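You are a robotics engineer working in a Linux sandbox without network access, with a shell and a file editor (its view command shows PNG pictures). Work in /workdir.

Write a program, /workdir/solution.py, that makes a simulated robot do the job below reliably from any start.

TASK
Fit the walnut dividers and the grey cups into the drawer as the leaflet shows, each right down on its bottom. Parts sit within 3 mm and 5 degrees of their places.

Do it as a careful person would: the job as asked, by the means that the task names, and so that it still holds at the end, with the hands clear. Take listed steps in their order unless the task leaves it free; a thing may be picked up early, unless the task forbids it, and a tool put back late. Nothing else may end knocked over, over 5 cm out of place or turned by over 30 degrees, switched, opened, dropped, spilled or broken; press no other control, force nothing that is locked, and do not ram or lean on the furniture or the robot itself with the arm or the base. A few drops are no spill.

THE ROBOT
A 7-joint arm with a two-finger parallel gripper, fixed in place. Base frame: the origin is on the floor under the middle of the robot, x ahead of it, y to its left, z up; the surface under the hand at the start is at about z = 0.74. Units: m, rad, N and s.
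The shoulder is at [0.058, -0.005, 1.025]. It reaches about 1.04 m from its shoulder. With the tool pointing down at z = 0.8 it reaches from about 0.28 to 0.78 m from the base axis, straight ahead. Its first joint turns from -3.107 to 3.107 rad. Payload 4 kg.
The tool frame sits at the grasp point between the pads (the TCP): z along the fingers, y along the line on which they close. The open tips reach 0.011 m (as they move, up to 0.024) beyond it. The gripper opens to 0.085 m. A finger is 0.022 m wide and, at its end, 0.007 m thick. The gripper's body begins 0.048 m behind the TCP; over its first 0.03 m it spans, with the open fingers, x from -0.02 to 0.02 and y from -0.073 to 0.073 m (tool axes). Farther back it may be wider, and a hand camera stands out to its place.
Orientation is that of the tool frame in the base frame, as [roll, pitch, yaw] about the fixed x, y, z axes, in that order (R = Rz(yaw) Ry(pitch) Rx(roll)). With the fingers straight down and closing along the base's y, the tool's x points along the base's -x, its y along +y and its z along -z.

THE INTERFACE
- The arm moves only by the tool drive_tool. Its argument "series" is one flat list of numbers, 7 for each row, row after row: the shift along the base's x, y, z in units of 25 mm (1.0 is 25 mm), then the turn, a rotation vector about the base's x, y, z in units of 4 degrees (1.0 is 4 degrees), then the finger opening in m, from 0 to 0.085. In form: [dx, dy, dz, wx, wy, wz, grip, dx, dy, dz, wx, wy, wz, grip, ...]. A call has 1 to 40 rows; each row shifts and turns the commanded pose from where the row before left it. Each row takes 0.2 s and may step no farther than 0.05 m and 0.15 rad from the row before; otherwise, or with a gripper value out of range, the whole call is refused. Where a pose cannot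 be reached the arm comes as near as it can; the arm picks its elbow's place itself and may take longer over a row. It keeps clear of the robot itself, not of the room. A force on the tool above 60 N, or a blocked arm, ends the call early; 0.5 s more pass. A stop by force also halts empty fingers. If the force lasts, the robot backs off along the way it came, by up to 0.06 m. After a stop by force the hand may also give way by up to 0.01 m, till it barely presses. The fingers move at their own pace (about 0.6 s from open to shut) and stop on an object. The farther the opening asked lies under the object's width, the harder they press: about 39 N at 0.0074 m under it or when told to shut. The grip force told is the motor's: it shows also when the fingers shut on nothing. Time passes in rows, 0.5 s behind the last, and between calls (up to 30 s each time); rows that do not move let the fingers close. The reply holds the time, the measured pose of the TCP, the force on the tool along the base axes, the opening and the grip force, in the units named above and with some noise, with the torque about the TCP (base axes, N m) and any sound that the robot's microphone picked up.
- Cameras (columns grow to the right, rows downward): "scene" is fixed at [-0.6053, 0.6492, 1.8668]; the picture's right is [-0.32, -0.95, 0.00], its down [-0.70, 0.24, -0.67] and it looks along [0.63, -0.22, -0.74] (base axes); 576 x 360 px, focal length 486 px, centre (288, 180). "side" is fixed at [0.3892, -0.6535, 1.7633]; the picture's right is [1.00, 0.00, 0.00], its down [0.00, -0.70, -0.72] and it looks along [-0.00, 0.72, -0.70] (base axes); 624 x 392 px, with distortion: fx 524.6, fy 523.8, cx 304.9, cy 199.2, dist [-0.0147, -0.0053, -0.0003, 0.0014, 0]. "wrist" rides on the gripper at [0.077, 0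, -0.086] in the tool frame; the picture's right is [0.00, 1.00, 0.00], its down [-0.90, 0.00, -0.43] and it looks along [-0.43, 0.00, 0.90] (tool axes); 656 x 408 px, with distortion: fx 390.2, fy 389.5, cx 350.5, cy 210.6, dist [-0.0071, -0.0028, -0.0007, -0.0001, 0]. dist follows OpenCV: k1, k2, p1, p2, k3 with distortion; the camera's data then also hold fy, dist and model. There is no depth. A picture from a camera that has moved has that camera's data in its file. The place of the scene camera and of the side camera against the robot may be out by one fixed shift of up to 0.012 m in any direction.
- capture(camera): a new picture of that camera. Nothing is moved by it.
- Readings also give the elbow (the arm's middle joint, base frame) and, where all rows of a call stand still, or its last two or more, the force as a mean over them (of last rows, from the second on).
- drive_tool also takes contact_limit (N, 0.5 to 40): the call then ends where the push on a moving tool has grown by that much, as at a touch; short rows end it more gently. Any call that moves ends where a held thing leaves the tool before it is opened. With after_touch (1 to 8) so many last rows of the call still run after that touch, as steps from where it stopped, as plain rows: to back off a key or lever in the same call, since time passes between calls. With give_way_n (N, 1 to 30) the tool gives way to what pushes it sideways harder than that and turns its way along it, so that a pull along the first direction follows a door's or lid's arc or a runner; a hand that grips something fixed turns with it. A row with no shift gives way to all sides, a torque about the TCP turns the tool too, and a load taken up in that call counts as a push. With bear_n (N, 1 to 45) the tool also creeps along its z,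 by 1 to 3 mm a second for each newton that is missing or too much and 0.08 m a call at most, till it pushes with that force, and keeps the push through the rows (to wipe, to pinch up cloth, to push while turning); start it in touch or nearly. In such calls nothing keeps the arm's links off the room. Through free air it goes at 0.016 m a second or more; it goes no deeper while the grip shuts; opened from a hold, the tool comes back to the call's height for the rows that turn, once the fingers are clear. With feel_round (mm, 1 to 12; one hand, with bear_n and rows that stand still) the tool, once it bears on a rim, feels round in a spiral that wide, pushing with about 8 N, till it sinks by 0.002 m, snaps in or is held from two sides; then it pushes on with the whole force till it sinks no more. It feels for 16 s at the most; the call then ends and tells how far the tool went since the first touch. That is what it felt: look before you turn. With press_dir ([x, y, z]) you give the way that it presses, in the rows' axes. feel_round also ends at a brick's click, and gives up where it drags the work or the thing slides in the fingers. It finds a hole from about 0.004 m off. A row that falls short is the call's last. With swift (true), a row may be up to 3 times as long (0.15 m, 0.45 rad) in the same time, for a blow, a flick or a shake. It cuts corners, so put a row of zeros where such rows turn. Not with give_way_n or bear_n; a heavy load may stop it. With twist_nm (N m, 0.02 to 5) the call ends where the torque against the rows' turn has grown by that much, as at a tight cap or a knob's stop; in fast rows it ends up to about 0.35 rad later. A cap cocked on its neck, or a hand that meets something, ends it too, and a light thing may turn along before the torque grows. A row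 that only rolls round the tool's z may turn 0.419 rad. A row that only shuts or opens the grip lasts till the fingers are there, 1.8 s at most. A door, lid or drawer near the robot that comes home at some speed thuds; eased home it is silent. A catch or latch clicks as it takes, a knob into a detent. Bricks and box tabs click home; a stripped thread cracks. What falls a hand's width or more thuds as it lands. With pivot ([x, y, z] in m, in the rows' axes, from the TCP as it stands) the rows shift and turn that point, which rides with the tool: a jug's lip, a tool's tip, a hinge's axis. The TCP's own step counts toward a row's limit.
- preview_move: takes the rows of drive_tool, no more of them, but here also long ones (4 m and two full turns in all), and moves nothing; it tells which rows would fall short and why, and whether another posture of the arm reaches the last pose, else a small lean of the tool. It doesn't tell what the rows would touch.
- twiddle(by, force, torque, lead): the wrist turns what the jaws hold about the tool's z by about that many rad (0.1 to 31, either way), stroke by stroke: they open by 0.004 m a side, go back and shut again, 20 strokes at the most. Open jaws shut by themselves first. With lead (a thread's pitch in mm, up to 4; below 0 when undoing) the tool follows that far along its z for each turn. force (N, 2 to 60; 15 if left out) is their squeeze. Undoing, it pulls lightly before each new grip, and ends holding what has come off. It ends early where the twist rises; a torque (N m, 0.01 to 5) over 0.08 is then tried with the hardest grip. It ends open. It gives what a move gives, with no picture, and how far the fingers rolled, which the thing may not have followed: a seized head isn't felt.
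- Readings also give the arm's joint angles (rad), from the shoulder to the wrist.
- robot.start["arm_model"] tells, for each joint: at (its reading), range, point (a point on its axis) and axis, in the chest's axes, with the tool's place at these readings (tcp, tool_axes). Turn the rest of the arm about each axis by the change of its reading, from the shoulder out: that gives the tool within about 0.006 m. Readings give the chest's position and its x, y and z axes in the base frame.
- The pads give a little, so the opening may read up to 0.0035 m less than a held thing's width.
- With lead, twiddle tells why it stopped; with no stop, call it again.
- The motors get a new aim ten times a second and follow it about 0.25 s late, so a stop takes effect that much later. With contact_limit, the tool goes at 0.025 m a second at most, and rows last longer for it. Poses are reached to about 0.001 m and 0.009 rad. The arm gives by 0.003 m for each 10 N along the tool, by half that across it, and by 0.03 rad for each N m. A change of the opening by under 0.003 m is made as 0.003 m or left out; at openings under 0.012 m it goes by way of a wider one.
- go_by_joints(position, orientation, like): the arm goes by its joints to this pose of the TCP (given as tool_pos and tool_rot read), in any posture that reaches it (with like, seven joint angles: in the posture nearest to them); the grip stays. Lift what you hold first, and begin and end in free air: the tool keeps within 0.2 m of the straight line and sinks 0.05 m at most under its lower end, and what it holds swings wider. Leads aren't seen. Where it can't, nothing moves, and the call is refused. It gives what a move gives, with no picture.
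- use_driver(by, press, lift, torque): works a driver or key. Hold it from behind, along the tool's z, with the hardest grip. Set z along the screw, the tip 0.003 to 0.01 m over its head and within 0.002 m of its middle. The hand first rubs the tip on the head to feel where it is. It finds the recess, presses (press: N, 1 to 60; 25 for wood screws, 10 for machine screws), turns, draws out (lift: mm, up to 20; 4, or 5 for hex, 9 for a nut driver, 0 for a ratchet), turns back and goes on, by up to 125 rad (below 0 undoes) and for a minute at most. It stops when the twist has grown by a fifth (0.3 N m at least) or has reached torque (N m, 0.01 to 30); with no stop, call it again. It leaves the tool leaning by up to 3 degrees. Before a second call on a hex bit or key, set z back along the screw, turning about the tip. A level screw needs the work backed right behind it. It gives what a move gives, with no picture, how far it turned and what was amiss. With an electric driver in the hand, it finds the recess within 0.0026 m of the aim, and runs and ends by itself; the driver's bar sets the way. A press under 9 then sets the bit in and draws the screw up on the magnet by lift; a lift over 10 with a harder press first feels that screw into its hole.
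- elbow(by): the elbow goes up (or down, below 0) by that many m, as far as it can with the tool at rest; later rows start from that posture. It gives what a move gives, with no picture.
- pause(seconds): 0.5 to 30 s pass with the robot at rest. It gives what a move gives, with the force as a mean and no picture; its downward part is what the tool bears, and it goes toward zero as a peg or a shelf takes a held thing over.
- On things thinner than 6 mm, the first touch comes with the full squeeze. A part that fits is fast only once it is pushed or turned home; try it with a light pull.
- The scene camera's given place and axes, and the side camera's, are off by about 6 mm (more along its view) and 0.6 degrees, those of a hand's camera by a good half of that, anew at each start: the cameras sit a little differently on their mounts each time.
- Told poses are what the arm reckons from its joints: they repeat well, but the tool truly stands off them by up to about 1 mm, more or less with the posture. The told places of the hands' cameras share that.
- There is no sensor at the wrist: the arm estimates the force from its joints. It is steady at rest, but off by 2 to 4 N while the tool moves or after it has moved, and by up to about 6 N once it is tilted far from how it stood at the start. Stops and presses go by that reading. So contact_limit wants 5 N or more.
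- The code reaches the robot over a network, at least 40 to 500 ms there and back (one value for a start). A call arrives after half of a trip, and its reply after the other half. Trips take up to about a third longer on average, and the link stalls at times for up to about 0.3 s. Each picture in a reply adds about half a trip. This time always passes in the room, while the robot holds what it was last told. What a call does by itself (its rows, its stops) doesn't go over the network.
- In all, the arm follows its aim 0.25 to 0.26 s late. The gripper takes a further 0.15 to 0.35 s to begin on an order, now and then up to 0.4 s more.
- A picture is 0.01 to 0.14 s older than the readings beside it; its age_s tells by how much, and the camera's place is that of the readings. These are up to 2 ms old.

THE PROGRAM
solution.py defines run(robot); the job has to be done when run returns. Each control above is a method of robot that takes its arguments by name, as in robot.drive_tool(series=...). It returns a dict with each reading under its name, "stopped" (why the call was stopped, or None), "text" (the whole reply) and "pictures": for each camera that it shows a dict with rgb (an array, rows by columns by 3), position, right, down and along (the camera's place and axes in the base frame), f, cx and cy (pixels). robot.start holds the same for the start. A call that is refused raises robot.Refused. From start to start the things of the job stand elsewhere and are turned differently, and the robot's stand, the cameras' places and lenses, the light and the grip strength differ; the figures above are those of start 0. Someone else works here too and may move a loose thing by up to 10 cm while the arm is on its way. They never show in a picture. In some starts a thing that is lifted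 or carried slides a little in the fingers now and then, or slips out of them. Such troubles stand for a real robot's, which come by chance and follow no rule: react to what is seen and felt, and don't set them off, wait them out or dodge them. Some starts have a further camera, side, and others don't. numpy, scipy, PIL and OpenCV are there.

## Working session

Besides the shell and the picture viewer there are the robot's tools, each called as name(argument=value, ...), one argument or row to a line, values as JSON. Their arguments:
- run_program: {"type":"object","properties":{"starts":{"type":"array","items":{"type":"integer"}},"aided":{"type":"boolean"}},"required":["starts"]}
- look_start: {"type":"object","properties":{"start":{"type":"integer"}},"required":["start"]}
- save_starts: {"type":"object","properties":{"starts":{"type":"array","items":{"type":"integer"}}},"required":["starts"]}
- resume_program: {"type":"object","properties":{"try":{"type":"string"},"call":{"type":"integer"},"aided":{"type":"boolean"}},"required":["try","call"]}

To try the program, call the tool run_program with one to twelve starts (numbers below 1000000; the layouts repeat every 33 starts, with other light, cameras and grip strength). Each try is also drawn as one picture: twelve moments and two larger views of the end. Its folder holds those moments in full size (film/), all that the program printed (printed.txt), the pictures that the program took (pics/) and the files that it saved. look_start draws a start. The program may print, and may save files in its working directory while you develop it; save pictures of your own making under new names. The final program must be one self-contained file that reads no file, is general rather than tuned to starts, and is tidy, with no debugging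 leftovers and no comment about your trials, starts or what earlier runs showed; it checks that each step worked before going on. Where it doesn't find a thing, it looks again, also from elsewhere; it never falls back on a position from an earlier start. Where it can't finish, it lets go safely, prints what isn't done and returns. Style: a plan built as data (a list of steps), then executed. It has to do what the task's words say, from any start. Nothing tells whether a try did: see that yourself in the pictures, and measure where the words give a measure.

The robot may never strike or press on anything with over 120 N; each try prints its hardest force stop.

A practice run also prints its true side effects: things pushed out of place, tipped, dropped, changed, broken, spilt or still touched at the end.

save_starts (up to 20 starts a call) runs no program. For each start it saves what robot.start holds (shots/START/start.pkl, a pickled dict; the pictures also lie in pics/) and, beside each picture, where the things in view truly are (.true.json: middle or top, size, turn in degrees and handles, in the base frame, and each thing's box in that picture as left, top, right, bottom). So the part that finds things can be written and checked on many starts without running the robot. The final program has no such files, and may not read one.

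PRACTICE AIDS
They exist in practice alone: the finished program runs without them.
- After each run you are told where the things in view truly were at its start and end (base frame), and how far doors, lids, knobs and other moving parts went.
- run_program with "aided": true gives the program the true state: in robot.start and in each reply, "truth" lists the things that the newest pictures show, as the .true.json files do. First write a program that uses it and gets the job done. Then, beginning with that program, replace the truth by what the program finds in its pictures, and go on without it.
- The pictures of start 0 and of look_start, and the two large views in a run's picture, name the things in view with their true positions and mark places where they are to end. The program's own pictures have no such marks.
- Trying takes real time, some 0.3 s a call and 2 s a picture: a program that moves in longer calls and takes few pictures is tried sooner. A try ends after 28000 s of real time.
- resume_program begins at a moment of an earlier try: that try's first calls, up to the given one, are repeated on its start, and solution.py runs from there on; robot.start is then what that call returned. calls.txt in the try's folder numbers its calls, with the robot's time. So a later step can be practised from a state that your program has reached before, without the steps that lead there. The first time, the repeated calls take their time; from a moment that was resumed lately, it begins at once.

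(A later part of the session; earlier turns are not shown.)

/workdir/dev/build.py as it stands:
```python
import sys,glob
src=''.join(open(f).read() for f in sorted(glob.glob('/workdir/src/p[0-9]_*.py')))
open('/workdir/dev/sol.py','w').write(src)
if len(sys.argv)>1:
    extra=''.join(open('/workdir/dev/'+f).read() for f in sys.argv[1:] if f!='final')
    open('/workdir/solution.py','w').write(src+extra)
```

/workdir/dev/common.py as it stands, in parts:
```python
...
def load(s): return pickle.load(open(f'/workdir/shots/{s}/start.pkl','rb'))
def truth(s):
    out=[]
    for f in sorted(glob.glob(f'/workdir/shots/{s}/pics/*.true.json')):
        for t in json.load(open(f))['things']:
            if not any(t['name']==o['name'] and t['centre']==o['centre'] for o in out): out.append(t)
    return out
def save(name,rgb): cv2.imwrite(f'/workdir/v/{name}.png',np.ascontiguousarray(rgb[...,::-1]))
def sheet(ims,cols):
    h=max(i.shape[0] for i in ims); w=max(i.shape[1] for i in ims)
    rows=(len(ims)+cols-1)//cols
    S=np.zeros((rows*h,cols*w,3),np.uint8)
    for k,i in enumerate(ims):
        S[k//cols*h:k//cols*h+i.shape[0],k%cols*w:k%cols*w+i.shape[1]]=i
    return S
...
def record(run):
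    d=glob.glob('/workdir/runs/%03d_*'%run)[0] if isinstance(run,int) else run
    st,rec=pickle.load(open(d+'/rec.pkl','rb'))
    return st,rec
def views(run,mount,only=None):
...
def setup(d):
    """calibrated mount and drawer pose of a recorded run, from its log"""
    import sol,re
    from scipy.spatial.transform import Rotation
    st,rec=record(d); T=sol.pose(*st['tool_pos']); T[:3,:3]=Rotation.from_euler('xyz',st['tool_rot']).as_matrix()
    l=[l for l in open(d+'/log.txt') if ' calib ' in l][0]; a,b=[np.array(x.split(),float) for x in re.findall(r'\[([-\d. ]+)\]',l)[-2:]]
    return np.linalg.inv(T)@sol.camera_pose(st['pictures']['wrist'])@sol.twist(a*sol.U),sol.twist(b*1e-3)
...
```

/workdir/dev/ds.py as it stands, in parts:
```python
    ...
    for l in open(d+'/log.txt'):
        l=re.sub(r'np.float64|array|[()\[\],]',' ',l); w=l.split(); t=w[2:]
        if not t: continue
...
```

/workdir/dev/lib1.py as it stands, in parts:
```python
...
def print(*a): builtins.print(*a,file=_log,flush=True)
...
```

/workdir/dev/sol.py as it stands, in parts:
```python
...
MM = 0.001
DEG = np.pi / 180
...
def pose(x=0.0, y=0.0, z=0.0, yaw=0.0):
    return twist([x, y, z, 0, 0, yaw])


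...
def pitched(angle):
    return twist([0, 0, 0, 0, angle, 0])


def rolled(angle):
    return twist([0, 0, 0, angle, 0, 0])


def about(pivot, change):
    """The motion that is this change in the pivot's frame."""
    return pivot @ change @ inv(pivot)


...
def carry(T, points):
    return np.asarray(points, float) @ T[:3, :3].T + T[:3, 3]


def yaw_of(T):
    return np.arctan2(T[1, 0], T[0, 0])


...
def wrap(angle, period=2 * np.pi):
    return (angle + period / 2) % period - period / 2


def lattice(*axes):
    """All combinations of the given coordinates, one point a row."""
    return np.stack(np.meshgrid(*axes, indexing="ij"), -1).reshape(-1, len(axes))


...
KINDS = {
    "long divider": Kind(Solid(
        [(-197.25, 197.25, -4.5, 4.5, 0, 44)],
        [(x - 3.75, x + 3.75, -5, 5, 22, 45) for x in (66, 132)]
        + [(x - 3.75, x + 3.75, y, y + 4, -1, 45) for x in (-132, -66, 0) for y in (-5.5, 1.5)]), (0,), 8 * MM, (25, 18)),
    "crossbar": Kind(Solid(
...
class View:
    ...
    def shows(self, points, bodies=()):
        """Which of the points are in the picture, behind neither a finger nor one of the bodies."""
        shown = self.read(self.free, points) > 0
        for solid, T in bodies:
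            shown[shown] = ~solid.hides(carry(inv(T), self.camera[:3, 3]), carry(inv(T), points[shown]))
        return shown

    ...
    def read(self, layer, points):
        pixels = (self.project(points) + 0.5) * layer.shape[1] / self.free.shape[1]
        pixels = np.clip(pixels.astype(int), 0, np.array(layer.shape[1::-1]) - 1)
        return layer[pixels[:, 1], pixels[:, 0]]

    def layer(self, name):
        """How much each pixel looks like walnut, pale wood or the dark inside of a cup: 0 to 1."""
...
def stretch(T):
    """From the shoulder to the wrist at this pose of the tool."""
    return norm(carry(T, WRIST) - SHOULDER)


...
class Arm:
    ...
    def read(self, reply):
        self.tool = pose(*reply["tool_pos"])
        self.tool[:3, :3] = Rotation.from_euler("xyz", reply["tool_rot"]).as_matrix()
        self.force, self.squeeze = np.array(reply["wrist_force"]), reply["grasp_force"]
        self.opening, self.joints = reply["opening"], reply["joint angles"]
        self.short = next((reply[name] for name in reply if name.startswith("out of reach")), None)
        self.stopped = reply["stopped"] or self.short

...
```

View /workdir/v/a1.png

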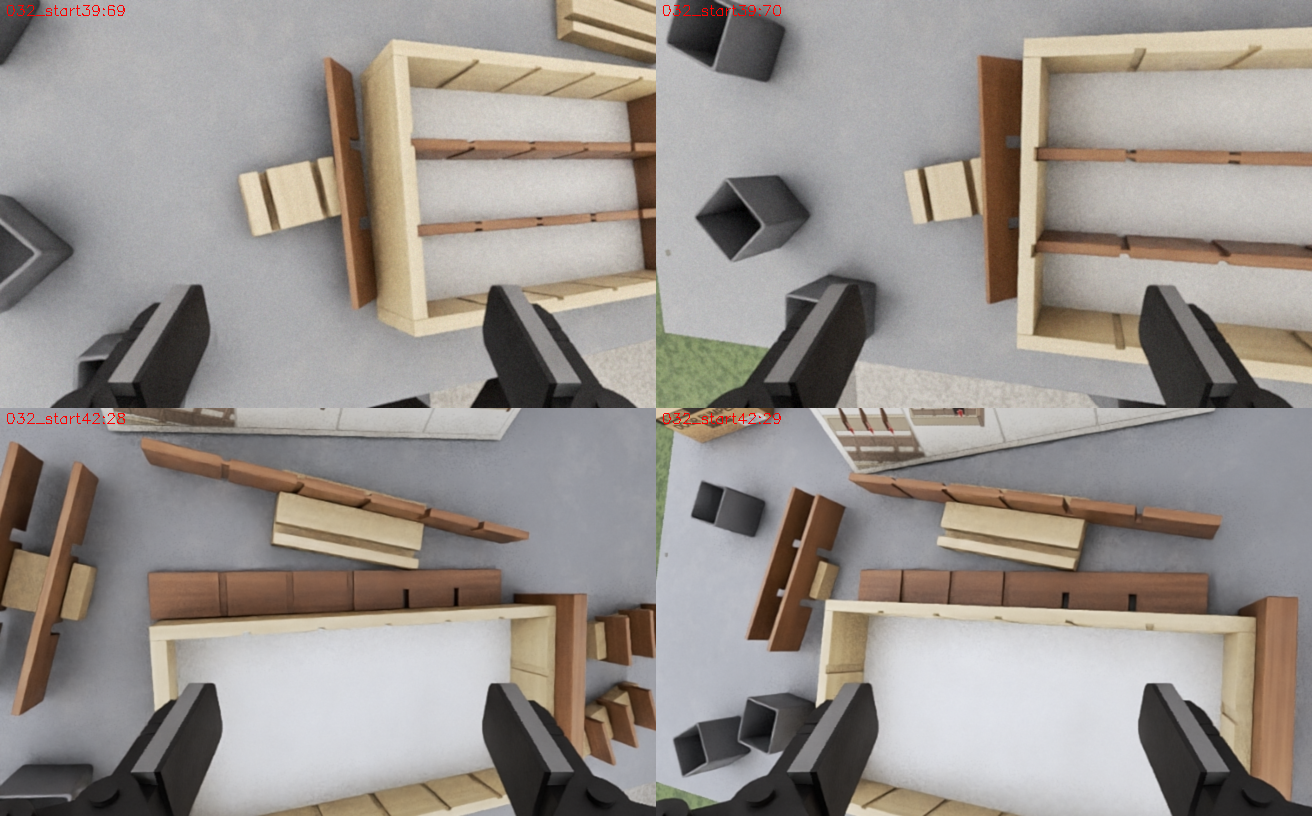

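```bash
cd /workdir/dev; cut -c1-200 ../runs/032_start41/log.txt | sed 's/np.float64//g; s/array//g; s/  */ /g' | tail -42 | grep -v -e refit -e settle -e '!!' ; tail -12 ../runs/032_start41/calls.txt | cut -c1-150; python3 - <<'E'
from common import *
st,rec=record('/workdir/runs/032_start41')
for n,k,rep in rec[-9:]:
    print(n,{a:b for a,b in k.items() if a!='series'},len(k.get('series',[]))//7,np.array(rep['tool_pos'])*1000,rep['wrist_force'],(rep['stopped'] or '')[:80])
for t in rec[-1][2]['truth']:
    if 'cup' in t['name'] or 'block' in t['name']: print(t['name'],t['centre'],t.get('turn'),t['tilt'],t['foot_top_z'])
E
```

```text
#854 p257 LOCATED cup 0.74 TRUE squar d=[ 1.3 0.7 -0.4] tilt 90/90 z [ 0. 57.]
#854 p257 RIGHT 3 ((1.4334870519261913), (56.79999999999998), ([ 0.7 , 0.12, -0.71]), ([-0.35, -0.61, -0.71]), ([-403.74, -66.01, -0.03]))
#857 p257 shut 57.4 [-0.49 0.55 -0.72 -0.06 0.07 0.05] [3. 1.4 1.4] 16.9
#865 p258 put down 0 0.46 0.0 [ 1.7 -0.7 -0.1]
#869 p259 PICK cup tilt 0.13 roll 22.52 seen 0.38 400 [ 2.47 -2.7 0.18 0.01 0.01 -0.26] TRUE squar d=[-0.2 2. 6.9] tilt 180/0 z [ 0. 58.]
#869 p259 TROUBLE the cup does not stand as it seemed to
#873 p260 drawer 0.91 [ 464.57 -144.54 739.45 -1.07 0.89 -1571.89]
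#893 p269 survey 0 3 []
#893 p269 fallen cup 0.81 268 [65.96] [-404.67 -63.64 29.03 46.74 173.75 0.75]
#893 p269 MARK 26 call 893 t 1847.5
#901 p272 fallen cup 0.73 378 [6.75] [-403.68 -63.65 26.59 -30.64 -114.29 106.85]
#901 p272 LOCATED cup 0.73 TRUE squar d=[ 0.5 -2.5 0.5] tilt 180/94 z [ 0. 58.]
#901 p272 RIGHT 3 ((1.5300275777963015), (56.8), ([ 0.66, -0.38, -0.64]), ([-0.03, 0.69, -0.72]), ([-526.76, 155.35, 0.25]))
#904 p272 shut 56.6 [ 0.08 0.21 0.19 -0.03 0.13 0.11] [ 2.2 -0.3 1.4] 20.9
#912 p273 put down 0 0.8 0.0 [2.3 0.3 1.7]
#916 p274 PICK cup tilt 0.21 roll -31.5 seen 0.43 399 [-0.48 -1.03 -0.08 -0.01 0.13 -0.38] TRUE squar d=[-0. 0.1 5.8] tilt 90/0 z [ 0. 57.]
#919 p274 shut 58.1 [-0.05 -0.17 -0.3 -0.04 -0.22 -0.1 ] [2.7 0.8 1.4] 19.3
#922 p275 hand 0.33 [-0.21 0.45 0.21 -0.06 0.76 -0.35]
#922 p275 drawer 0.73 [ 0.74 0.29 0.32 0.04 -0.01 -0.05] ends [98.33 98.4 ] TRUE squar d=[-0.4 0.5 6.6] tilt 90/0 z [ 98. 155.]
#925 p275 push 68.0 [0. 0.] True [-0.35 0.18 54.85 -0.13 -0.06 0.15] [ 3.8 -0.4 0.4]
#926 p276 follow 0.34 0.27 0.32 -0.91
#926 p276 drawer 0.6 [-0.07 -0.29 -0.14 0. 0. 0.01] ends [63.45 63.25] TRUE squar d=[0.1 0.1 6.3] tilt 90/0 z [ 63. 121.]
#927 p276 push 52.5 [0. 0.] True [ 0.16 -0.04 39.69 -0.13 0.2 0.15] [ 2.5 -0.2 2.2]
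#928 p277 follow 0.33 -0.5 0.33 -0.14
#928 p277 drawer 0.58 [-0.04 0.13 0.03 -0.01 0.05 0.01] ends [48.05 48.33] TRUE squar d=[ 0.5 -0.4 6.6] tilt 90/0 z [ 48. 105.]
#929 p277 sink [0. 0.] True [ 0.07 -0.64 12.36 -0.05 -0.34 0.14] [2.1 1.6 0.7]
#933 p277 PRESS 0 True -0.07 [ 1.7 -0.5 2.6] TRUE squar d=[-0.2 0.5 6.3] tilt 90/0 z [ 9. 66.]
#934 p277 TIDY long divider [-64.16 -3.53 -0.03] True
#940 p277 real 2332.91 cpu 371.39
929 1939.8 s drive_tool
930 1941.3 s drive_tool
931 1942.6 s drive_tool
932 1944.5 s drive_tool
933 1948.8 s drive_tool
934 1950.3 s drive_tool
935 1954.6 s drive_tool
936 1958.1 s drive_tool
937 1959.9 s drive_tool
938 1961.2 s drive_tool
939 1962.5 s drive_tool
940 1964.4 s drive_tool
drive_tool {} 4 [ 464.8 -309.8  874. ] [1.9, 0.7, -2.3] 
drive_tool {'contact_limit': 7} 20 [ 464.6 -310.2  827.4] [1.7, -0.5, 2.6] stopped in row 19: the force on the tool changed by as much as was asked; the co
drive_tool {} 4 [ 464.5 -309.5  873.5] [0.9, 0.9, -3.5] 
drive_tool {} 18 [ 718.6 -160.1  820.8] [1.9, 0.4, 0.9] 
drive_tool {'contact_limit': 7} 14 [ 719.9 -160.6  785.6] [-0.5, 1.3, 7.1] 
drive_tool {} 6 [ 718.9 -161.3  839.8] [3.1, 0.1, -1.3] 
drive_tool {} 2 [ 719.3 -160.5  840.6] [2.9, 0.6, -1.2] 
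drive_tool {} 3 [ 719.4 -160.3  900.6] [1.6, 0.7, -2.1] 
drive_tool {} 6 [ 719.  -160.9 1000.3] [2.2, 1.0, 1.1] 
square cup [0.396, -0.243, 0.778] None 0 [0.749, 0.807]
square cup [0.535, -0.244, 0.778] None 0 [0.749, 0.807]
square cup [0.465, -0.31, 0.777] None 90 [0.749, 0.806]
long slotted block [0.72, -0.16, 0.751] None 0 [0.74, 0.762]
```

View /workdir/runs/032_start41/film.png

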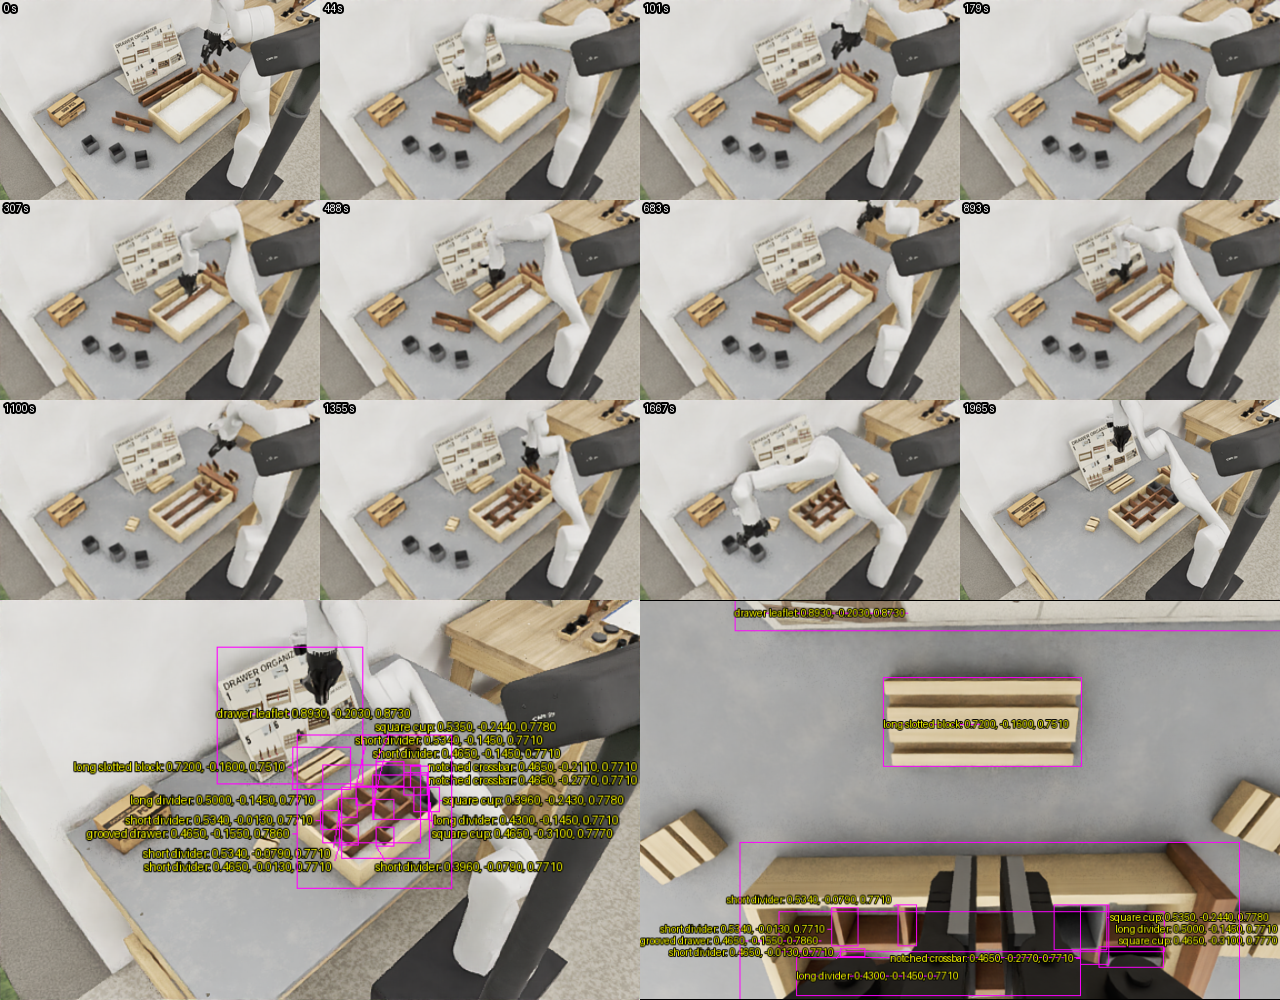

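```bash
cd /workdir/dev; python3 - <<'E'
from common import *
d='/workdir/runs/032_start41'
P=[list(x[2]['pictures'].values())[0]['rgb'] for x in record(d)[1] if x[2].get('pictures')]
ims=[]
for n in (255,256,257,259,270,271,272,274,240,241,242,243):
    im=cv2.imdecode(P[n-1],1)[40:290,225:475]; ims.append(cv2.putText(im.copy(),str(n),(5,15),0,0.5,(255,0,0),1))
save('a2',sheet(ims,4))
E
grep -n 'PICK cup' ../runs/032_start41/log.txt | cut -c1-90
```

```text
341:#777 p236 PICK cup tilt 0.33 roll 22.16 seen 0.72 369 [-1.12  0.58 -0.17 -0.01  0.03 -
356:#797 p240 PICK cup tilt 0.42 roll -41.17 seen 0.65 368 [-1.94 -0.31 -0.57 -0.16 -0.14 
371:#817 p244 PICK cup tilt 0.16 roll -31.61 seen 0.63 369 [ 0.77  0.67 -0.69 -0.1  -0.06 
391:#869 p259 PICK cup tilt 0.13 roll 22.52 seen 0.38 400 [ 2.47 -2.7   0.18  0.01  0.01 -
407:#916 p274 PICK cup tilt 0.21 roll -31.5 seen 0.43 399 [-0.48 -1.03 -0.08 -0.01  0.13 -
```

View /workdir/v/a2.png

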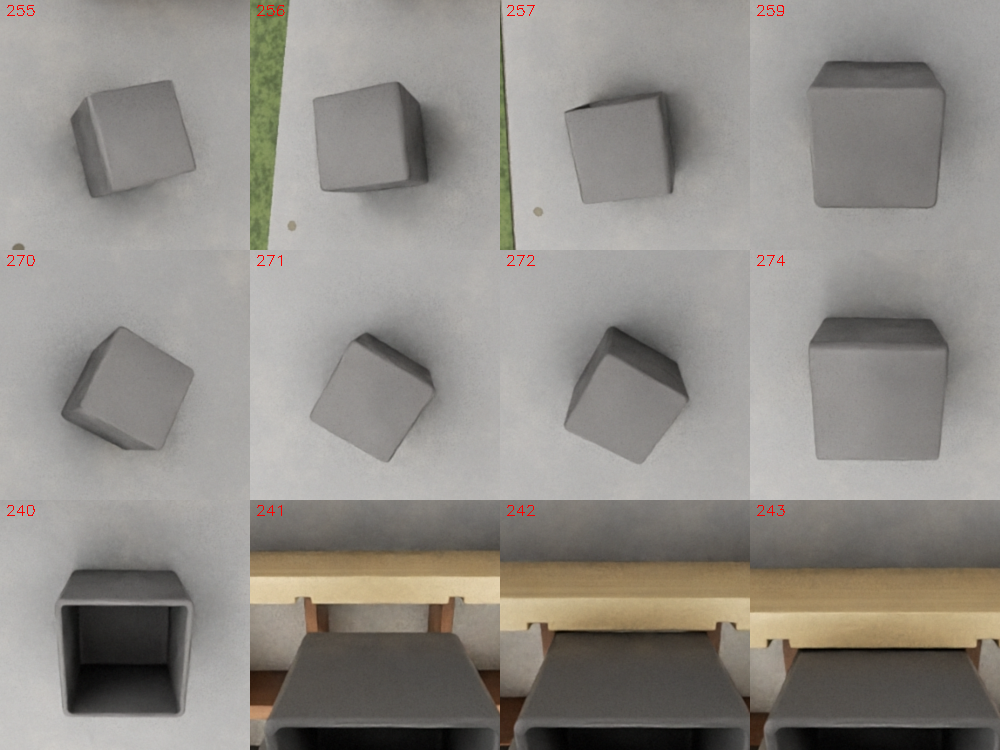

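```bash
cd /workdir/dev; cat > t31.py <<'E'
from common import *
import sol
from sol import *
import os
for d in sorted(glob.glob('/workdir/runs/02[2-7]*')+glob.glob('/workdir/runs/032*'))[::2]:
    if not os.path.exists(d+'/marks.pkl') or not os.path.exists(d+'/rec.pkl'): continue
    try: m=pickle.load(open(d+'/marks.pkl','rb'))[0]; cups=[p[1] for p in m[1]['parts'] if p[0]=='cup']; mount=m[2]['mount']
    except Exception as e: continue
    pk=[int(l.split()[1][1:]) for l in open(d+'/log.txt') if ' PICK cup' in l][:1]
    vs=[v for v in views(d,mount,set(range(7,12))|set(pk)) if v is not None and v.tool is not None]
    S=KINDS['cup'].solid; op=[];out=[]
    for v in vs:
        L=v.layer('dark')
        g=v.image[...,1]; logs=np.log(v.image+6); grey=(abs(logs[...,0]-logs[...,1])<.12)&(abs(logs[...,1]-logs[...,2])<.1)&(g>90); ref=np.percentile(g[grey],30)
        for T in cups:
            for k,f in enumerate([np.eye(4),rolled(np.pi/2),rolled(-np.pi/2),pitched(np.pi/2),pitched(-np.pi/2)]):
                F=T@about(pose(*S.middle),f); P=carry(F,lattice((-14,0,14),(-14,0,14),[58])*MM); e=v.camera[:3,3]-P[4]
                if e@F[:3,2]/norm(e)>0.15 and v.shows(P,[(S,c) for c in cups if c is not T]).all(): (out if k else op).append(v.read(g,P).mean()/ref)
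    if op and out: print(d[-11:],'open %.2f %.2f %.2f'%tuple(np.percentile(op,[0,50,100])),' outer %.2f %.2f %.2f'%tuple(np.percentile(out,[0,50,100])))
E
python3 build.py; python3 t31.py; python3 - <<'E'
from common import *
from sol import *
m=pickle.load(open('/workdir/runs/032_start34/marks.pkl','rb'))[0]; print(carry(inv(m[1]['drawer']),[.939,.272,.74]))
for s in range(0,33):
    T=truth(s); D=[t for t in T if 'grooved' in t['name']]
    if s==0: print([ (t['name'],t.keys()) for t in T][:1]); print({t['name'] for t in T})
E
```

```text
024_start11 open 0.18 0.23 0.29  outer 0.38 0.50 0.59
024_start13 open 0.17 0.23 0.30  outer 0.34 0.37 0.62
/024_start2 open 0.18 0.22 0.30  outer 0.38 0.46 0.70
/024_start6 open 0.20 0.25 0.31  outer 0.34 0.39 0.45
/024_start8 open 0.17 0.23 0.28  outer 0.34 0.42 0.54
026_start11 open 0.18 0.22 0.28  outer 0.34 0.50 0.60
026_start17 open 0.20 0.24 0.29  outer 0.37 0.44 0.61
026_start19 open 0.16 0.21 0.26  outer 0.33 0.40 0.57
026_start22 open 0.19 0.25 0.32  outer 0.35 0.42 0.62
026_start30 open 0.20 0.27 0.33  outer 0.29 0.40 0.65
/027_start1 open 0.24 0.29 0.33  outer 0.43 0.52 0.70
032_start34 open 0.21 0.25 0.30  outer 0.38 0.40 0.63
032_start38 open 0.18 0.20 0.32  outer 0.34 0.44 0.60
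032_start41 open 0.18 0.23 0.27  outer 0.36 0.41 0.57
[0.38 0.34 0.  ]
[('long divider', dict_keys(['name', 'centre', 'size', 'yaw', 'tilt', 'foot_top_z', 'box']))]
{'wide slotted block', 'grooved drawer', 'long divider', 'square cup', 'notched crossbar', 'short divider'}
```

```bash
cd /workdir/dev; cat > t32.py <<'E'
from common import *
from sol import *
import os
seen=set()
for d in sorted(glob.glob('/workdir/runs/0[23]*')):
    s=int(d.split('start')[1])%33
    if s in seen or not os.path.exists(d+'/rec.pkl'): continue
    try: st,rec=record(d); _,D=setup(d)
    except Exception: continue
    things={}
    for n,k,rep in rec[:60]:
        for t in rep.get('truth') or []: things.setdefault(t['name'],t)
    if not things: continue
    seen.add(s)
    print(s,'%4.0f'%(yaw_of(D)/DEG),*[(n[:14],(carry(inv(D),t['centre'])*1000).round().astype(int).tolist(),(np.array(t['size'])*1000).astype(int).tolist(),round(wrap(t['yaw']*DEG-yaw_of(D),np.pi)/DEG)) for n,t in things.items() if not any(w in n for w in('divider','cup','block','crossbar','grooved'))])
E
python3 t32.py
```

```text
0  -45 ('bumper carton', [-495, 425, 36], [160, 100, 70], 8) ('drawer leaflet', [121, 413, 133], [420, 193, 265], 3)
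19  -90 ('drawer leaflet', [20, 396, 133], [420, 193, 265], -2)
2  -90 ('bumper carton', [-495, 424, 35], [160, 100, 70], 8) ('drawer leaflet', [-54, 405, 133], [420, 193, 265], -4)
5 -135 ('bumper carton', [-494, 423, 34], [160, 100, 70], 8) ('drawer leaflet', [-40, 392, 133], [420, 193, 265], 6)
11  -90 ('drawer leaflet', [-78, 385, 132], [420, 193, 265], 2)
12  -90 ('bumper carton', [-494, 426, 36], [160, 100, 70], 8) ('drawer leaflet', [-18, 391, 133], [420, 193, 265], 0)
13  -45 ('drawer leaflet', [-62, 362, 133], [420, 193, 265], -7)
14  -45 ('drawer leaflet', [36, 386, 133], [420, 193, 265], 4)
3  -45 ('drawer leaflet', [124, 410, 133], [420, 193, 265], 3)
6  -45 ('bumper carton', [-495, 425, 35], [160, 100, 70], 8) ('drawer leaflet', [25, 390, 133], [420, 193, 265], -1)
7  -90 ('bumper carton', [-496, 424, 35], [160, 100, 70], 8) ('drawer leaflet', [4, 375, 133], [420, 193, 265], -4)
8  -90 ('bumper carton', [-494, 425, 35], [160, 100, 70], 8) ('drawer leaflet', [55, 385, 133], [420, 193, 265], -1)
9  -90 ('bumper carton', [-495, 425, 35], [160, 100, 70], 8) ('drawer leaflet', [-36, 393, 133], [420, 193, 265], 4)
17  -45 ('drawer leaflet', [-77, 383, 133], [420, 193, 265], -4)
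18  -90 ('drawer leaflet', [7, 403, 133], [420, 193, 265], -5)
21  -90 ('drawer leaflet', [-19, 397, 132], [420, 193, 265], 4)
22  -45 ('drawer leaflet', [-23, 367, 133], [420, 193, 265], 3)
30  -45 ('drawer leaflet', [-59, 390, 133], [420, 193, 265], -5)
32  -45 ('drawer leaflet', [-52, 405, 133], [420, 193, 265], -2)
1  -45 ('bumper carton', [-496, 425, 36], [160, 100, 70], 8) ('drawer leaflet', [104, 363, 134], [420, 193, 265], -1)
16  -45
23  -45 ('drawer leaflet', [-114, 388, 133], [420, 193, 265], -4)
26  -90 ('bumper carton', [-494, 426, 35], [160, 100, 70], 8) ('drawer leaflet', [-91, 381, 133], [420, 193, 265], -4)
4  -90 ('bumper carton', [-495, 426, 36], [160, 100, 70], 8) ('drawer leaflet', [69, 380, 133], [420, 193, 265], -3)
```

```bash
cd /workdir/dev; python3 - <<'E'
from common import *
from sol import *
st,rec=record('/workdir/runs/032_start34')
for i in range(772,788):
    n,k,rep=rec[i]
    if 'tool_pos' not in rep: print(i,n); continue
    T=pose(*rep['tool_pos']); T[:3,:3]=Rotation.from_euler('xyz',rep['tool_rot']).as_matrix()
    print(i,n,len(k.get('series',[]))//7,T[:3,3]*1000,'str %.3f'%stretch(T),np.array(rep['joint angles']),(rep['stopped'] or '')[:50],[ (a[:12],str(b)[:110]) for a,b in rep.items() if a.startswith('out of')])
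E
```

```text
772 drive_tool 12 [343.1 682.5 827.5] str 0.534 [ 0.79  0.97 -0.47  1.52  0.38  0.    0.18]  []
773 drive_tool 8 [343.3 682.1 791.9] str 0.534 [ 0.81  1.03 -0.43  1.52  0.38 -0.07  0.19]  []
774 drive_tool 2 [343.4 682.3 791.8] str 0.534 [ 0.81  1.03 -0.43  1.52  0.38 -0.07  0.19]  []
775 drive_tool 8 [343.9 682.2 852.5] str 0.535 [ 0.77  0.93 -0.49  1.51  0.37  0.05  0.18]  []
776 drive_tool 30 [309.8 705.3 937.8] str 0.735 [ 1.29  1.25  0.04  0.04  0.11  1.7  -0.74]  [('out of reach', 'row 12 (row 12: joint 4 at its end (1 is at the shoulder); short by 0.004 m and 0.105 rad)')]
777 elbow 0 [310.  705.2 938.2] str 0.735 [ 1.29  1.25  0.04  0.04  0.11  1.7  -0.74]  [('out of reach', 'row 1')]
778 drive_tool 19 [308.8 704.6 938.2] str 0.735 [ 1.29  1.25  0.04  0.04  0.11  1.7  -0.75]  [('out of reach', 'row 1 (row 1: joint 4 at its end (1 is at the shoulder); short by 0.004 m and 0.087 rad)')]
779 elbow 0 [309.  704.6 938.2] str 0.735 [ 1.29  1.25  0.04  0.04  0.11  1.7  -0.75]  [('out of reach', 'row 1')]
780 drive_tool 19 [309.3 704.1 937.3] str 0.735 [ 1.29  1.26  0.03  0.03  0.11  1.71 -0.76]  [('out of reach', 'row 1 (row 1: joint 4 at its end (1 is at the shoulder); short by 0.004 m and 0.087 rad)')]
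781 elbow 0 [309.3 704.1 937.4] str 0.735 [ 1.29  1.26  0.03  0.03  0.11  1.71 -0.76]  [('out of reach', 'row 1')]
782 drive_tool 19 [308.4 703.6 937.5] str 0.735 [ 1.29  1.26  0.03  0.04  0.11  1.71 -0.77]  [('out of reach', 'row 1 (row 1: joint 4 at its end (1 is at the shoulder); short by 0.004 m and 0.07 rad)')]
783 elbow 0 [308.5 703.6 937.4] str 0.735 [ 1.29  1.26  0.03  0.04  0.11  1.71 -0.77]  [('out of reach', 'row 1')]
784 drive_tool 19 [308.4 703.6 937.1] str 0.735 [ 1.29  1.26  0.03  0.03  0.11  1.71 -0.78]  [('out of reach', 'row 1 (row 1: joint 4 at its end (1 is at the shoulder); short by 0.005 m and 0.07 rad)')]
785 drive_tool 1 [308.4 703.5 937.2] str 0.735 [ 1.29  1.26  0.03  0.03  0.11  1.71 -0.78]  []
786 drive_tool 14 [342.9 681.2 837.4] str 0.534 [ 0.78  0.95 -0.49  1.52  0.33  0.03  0.24]  []
787 capture
```

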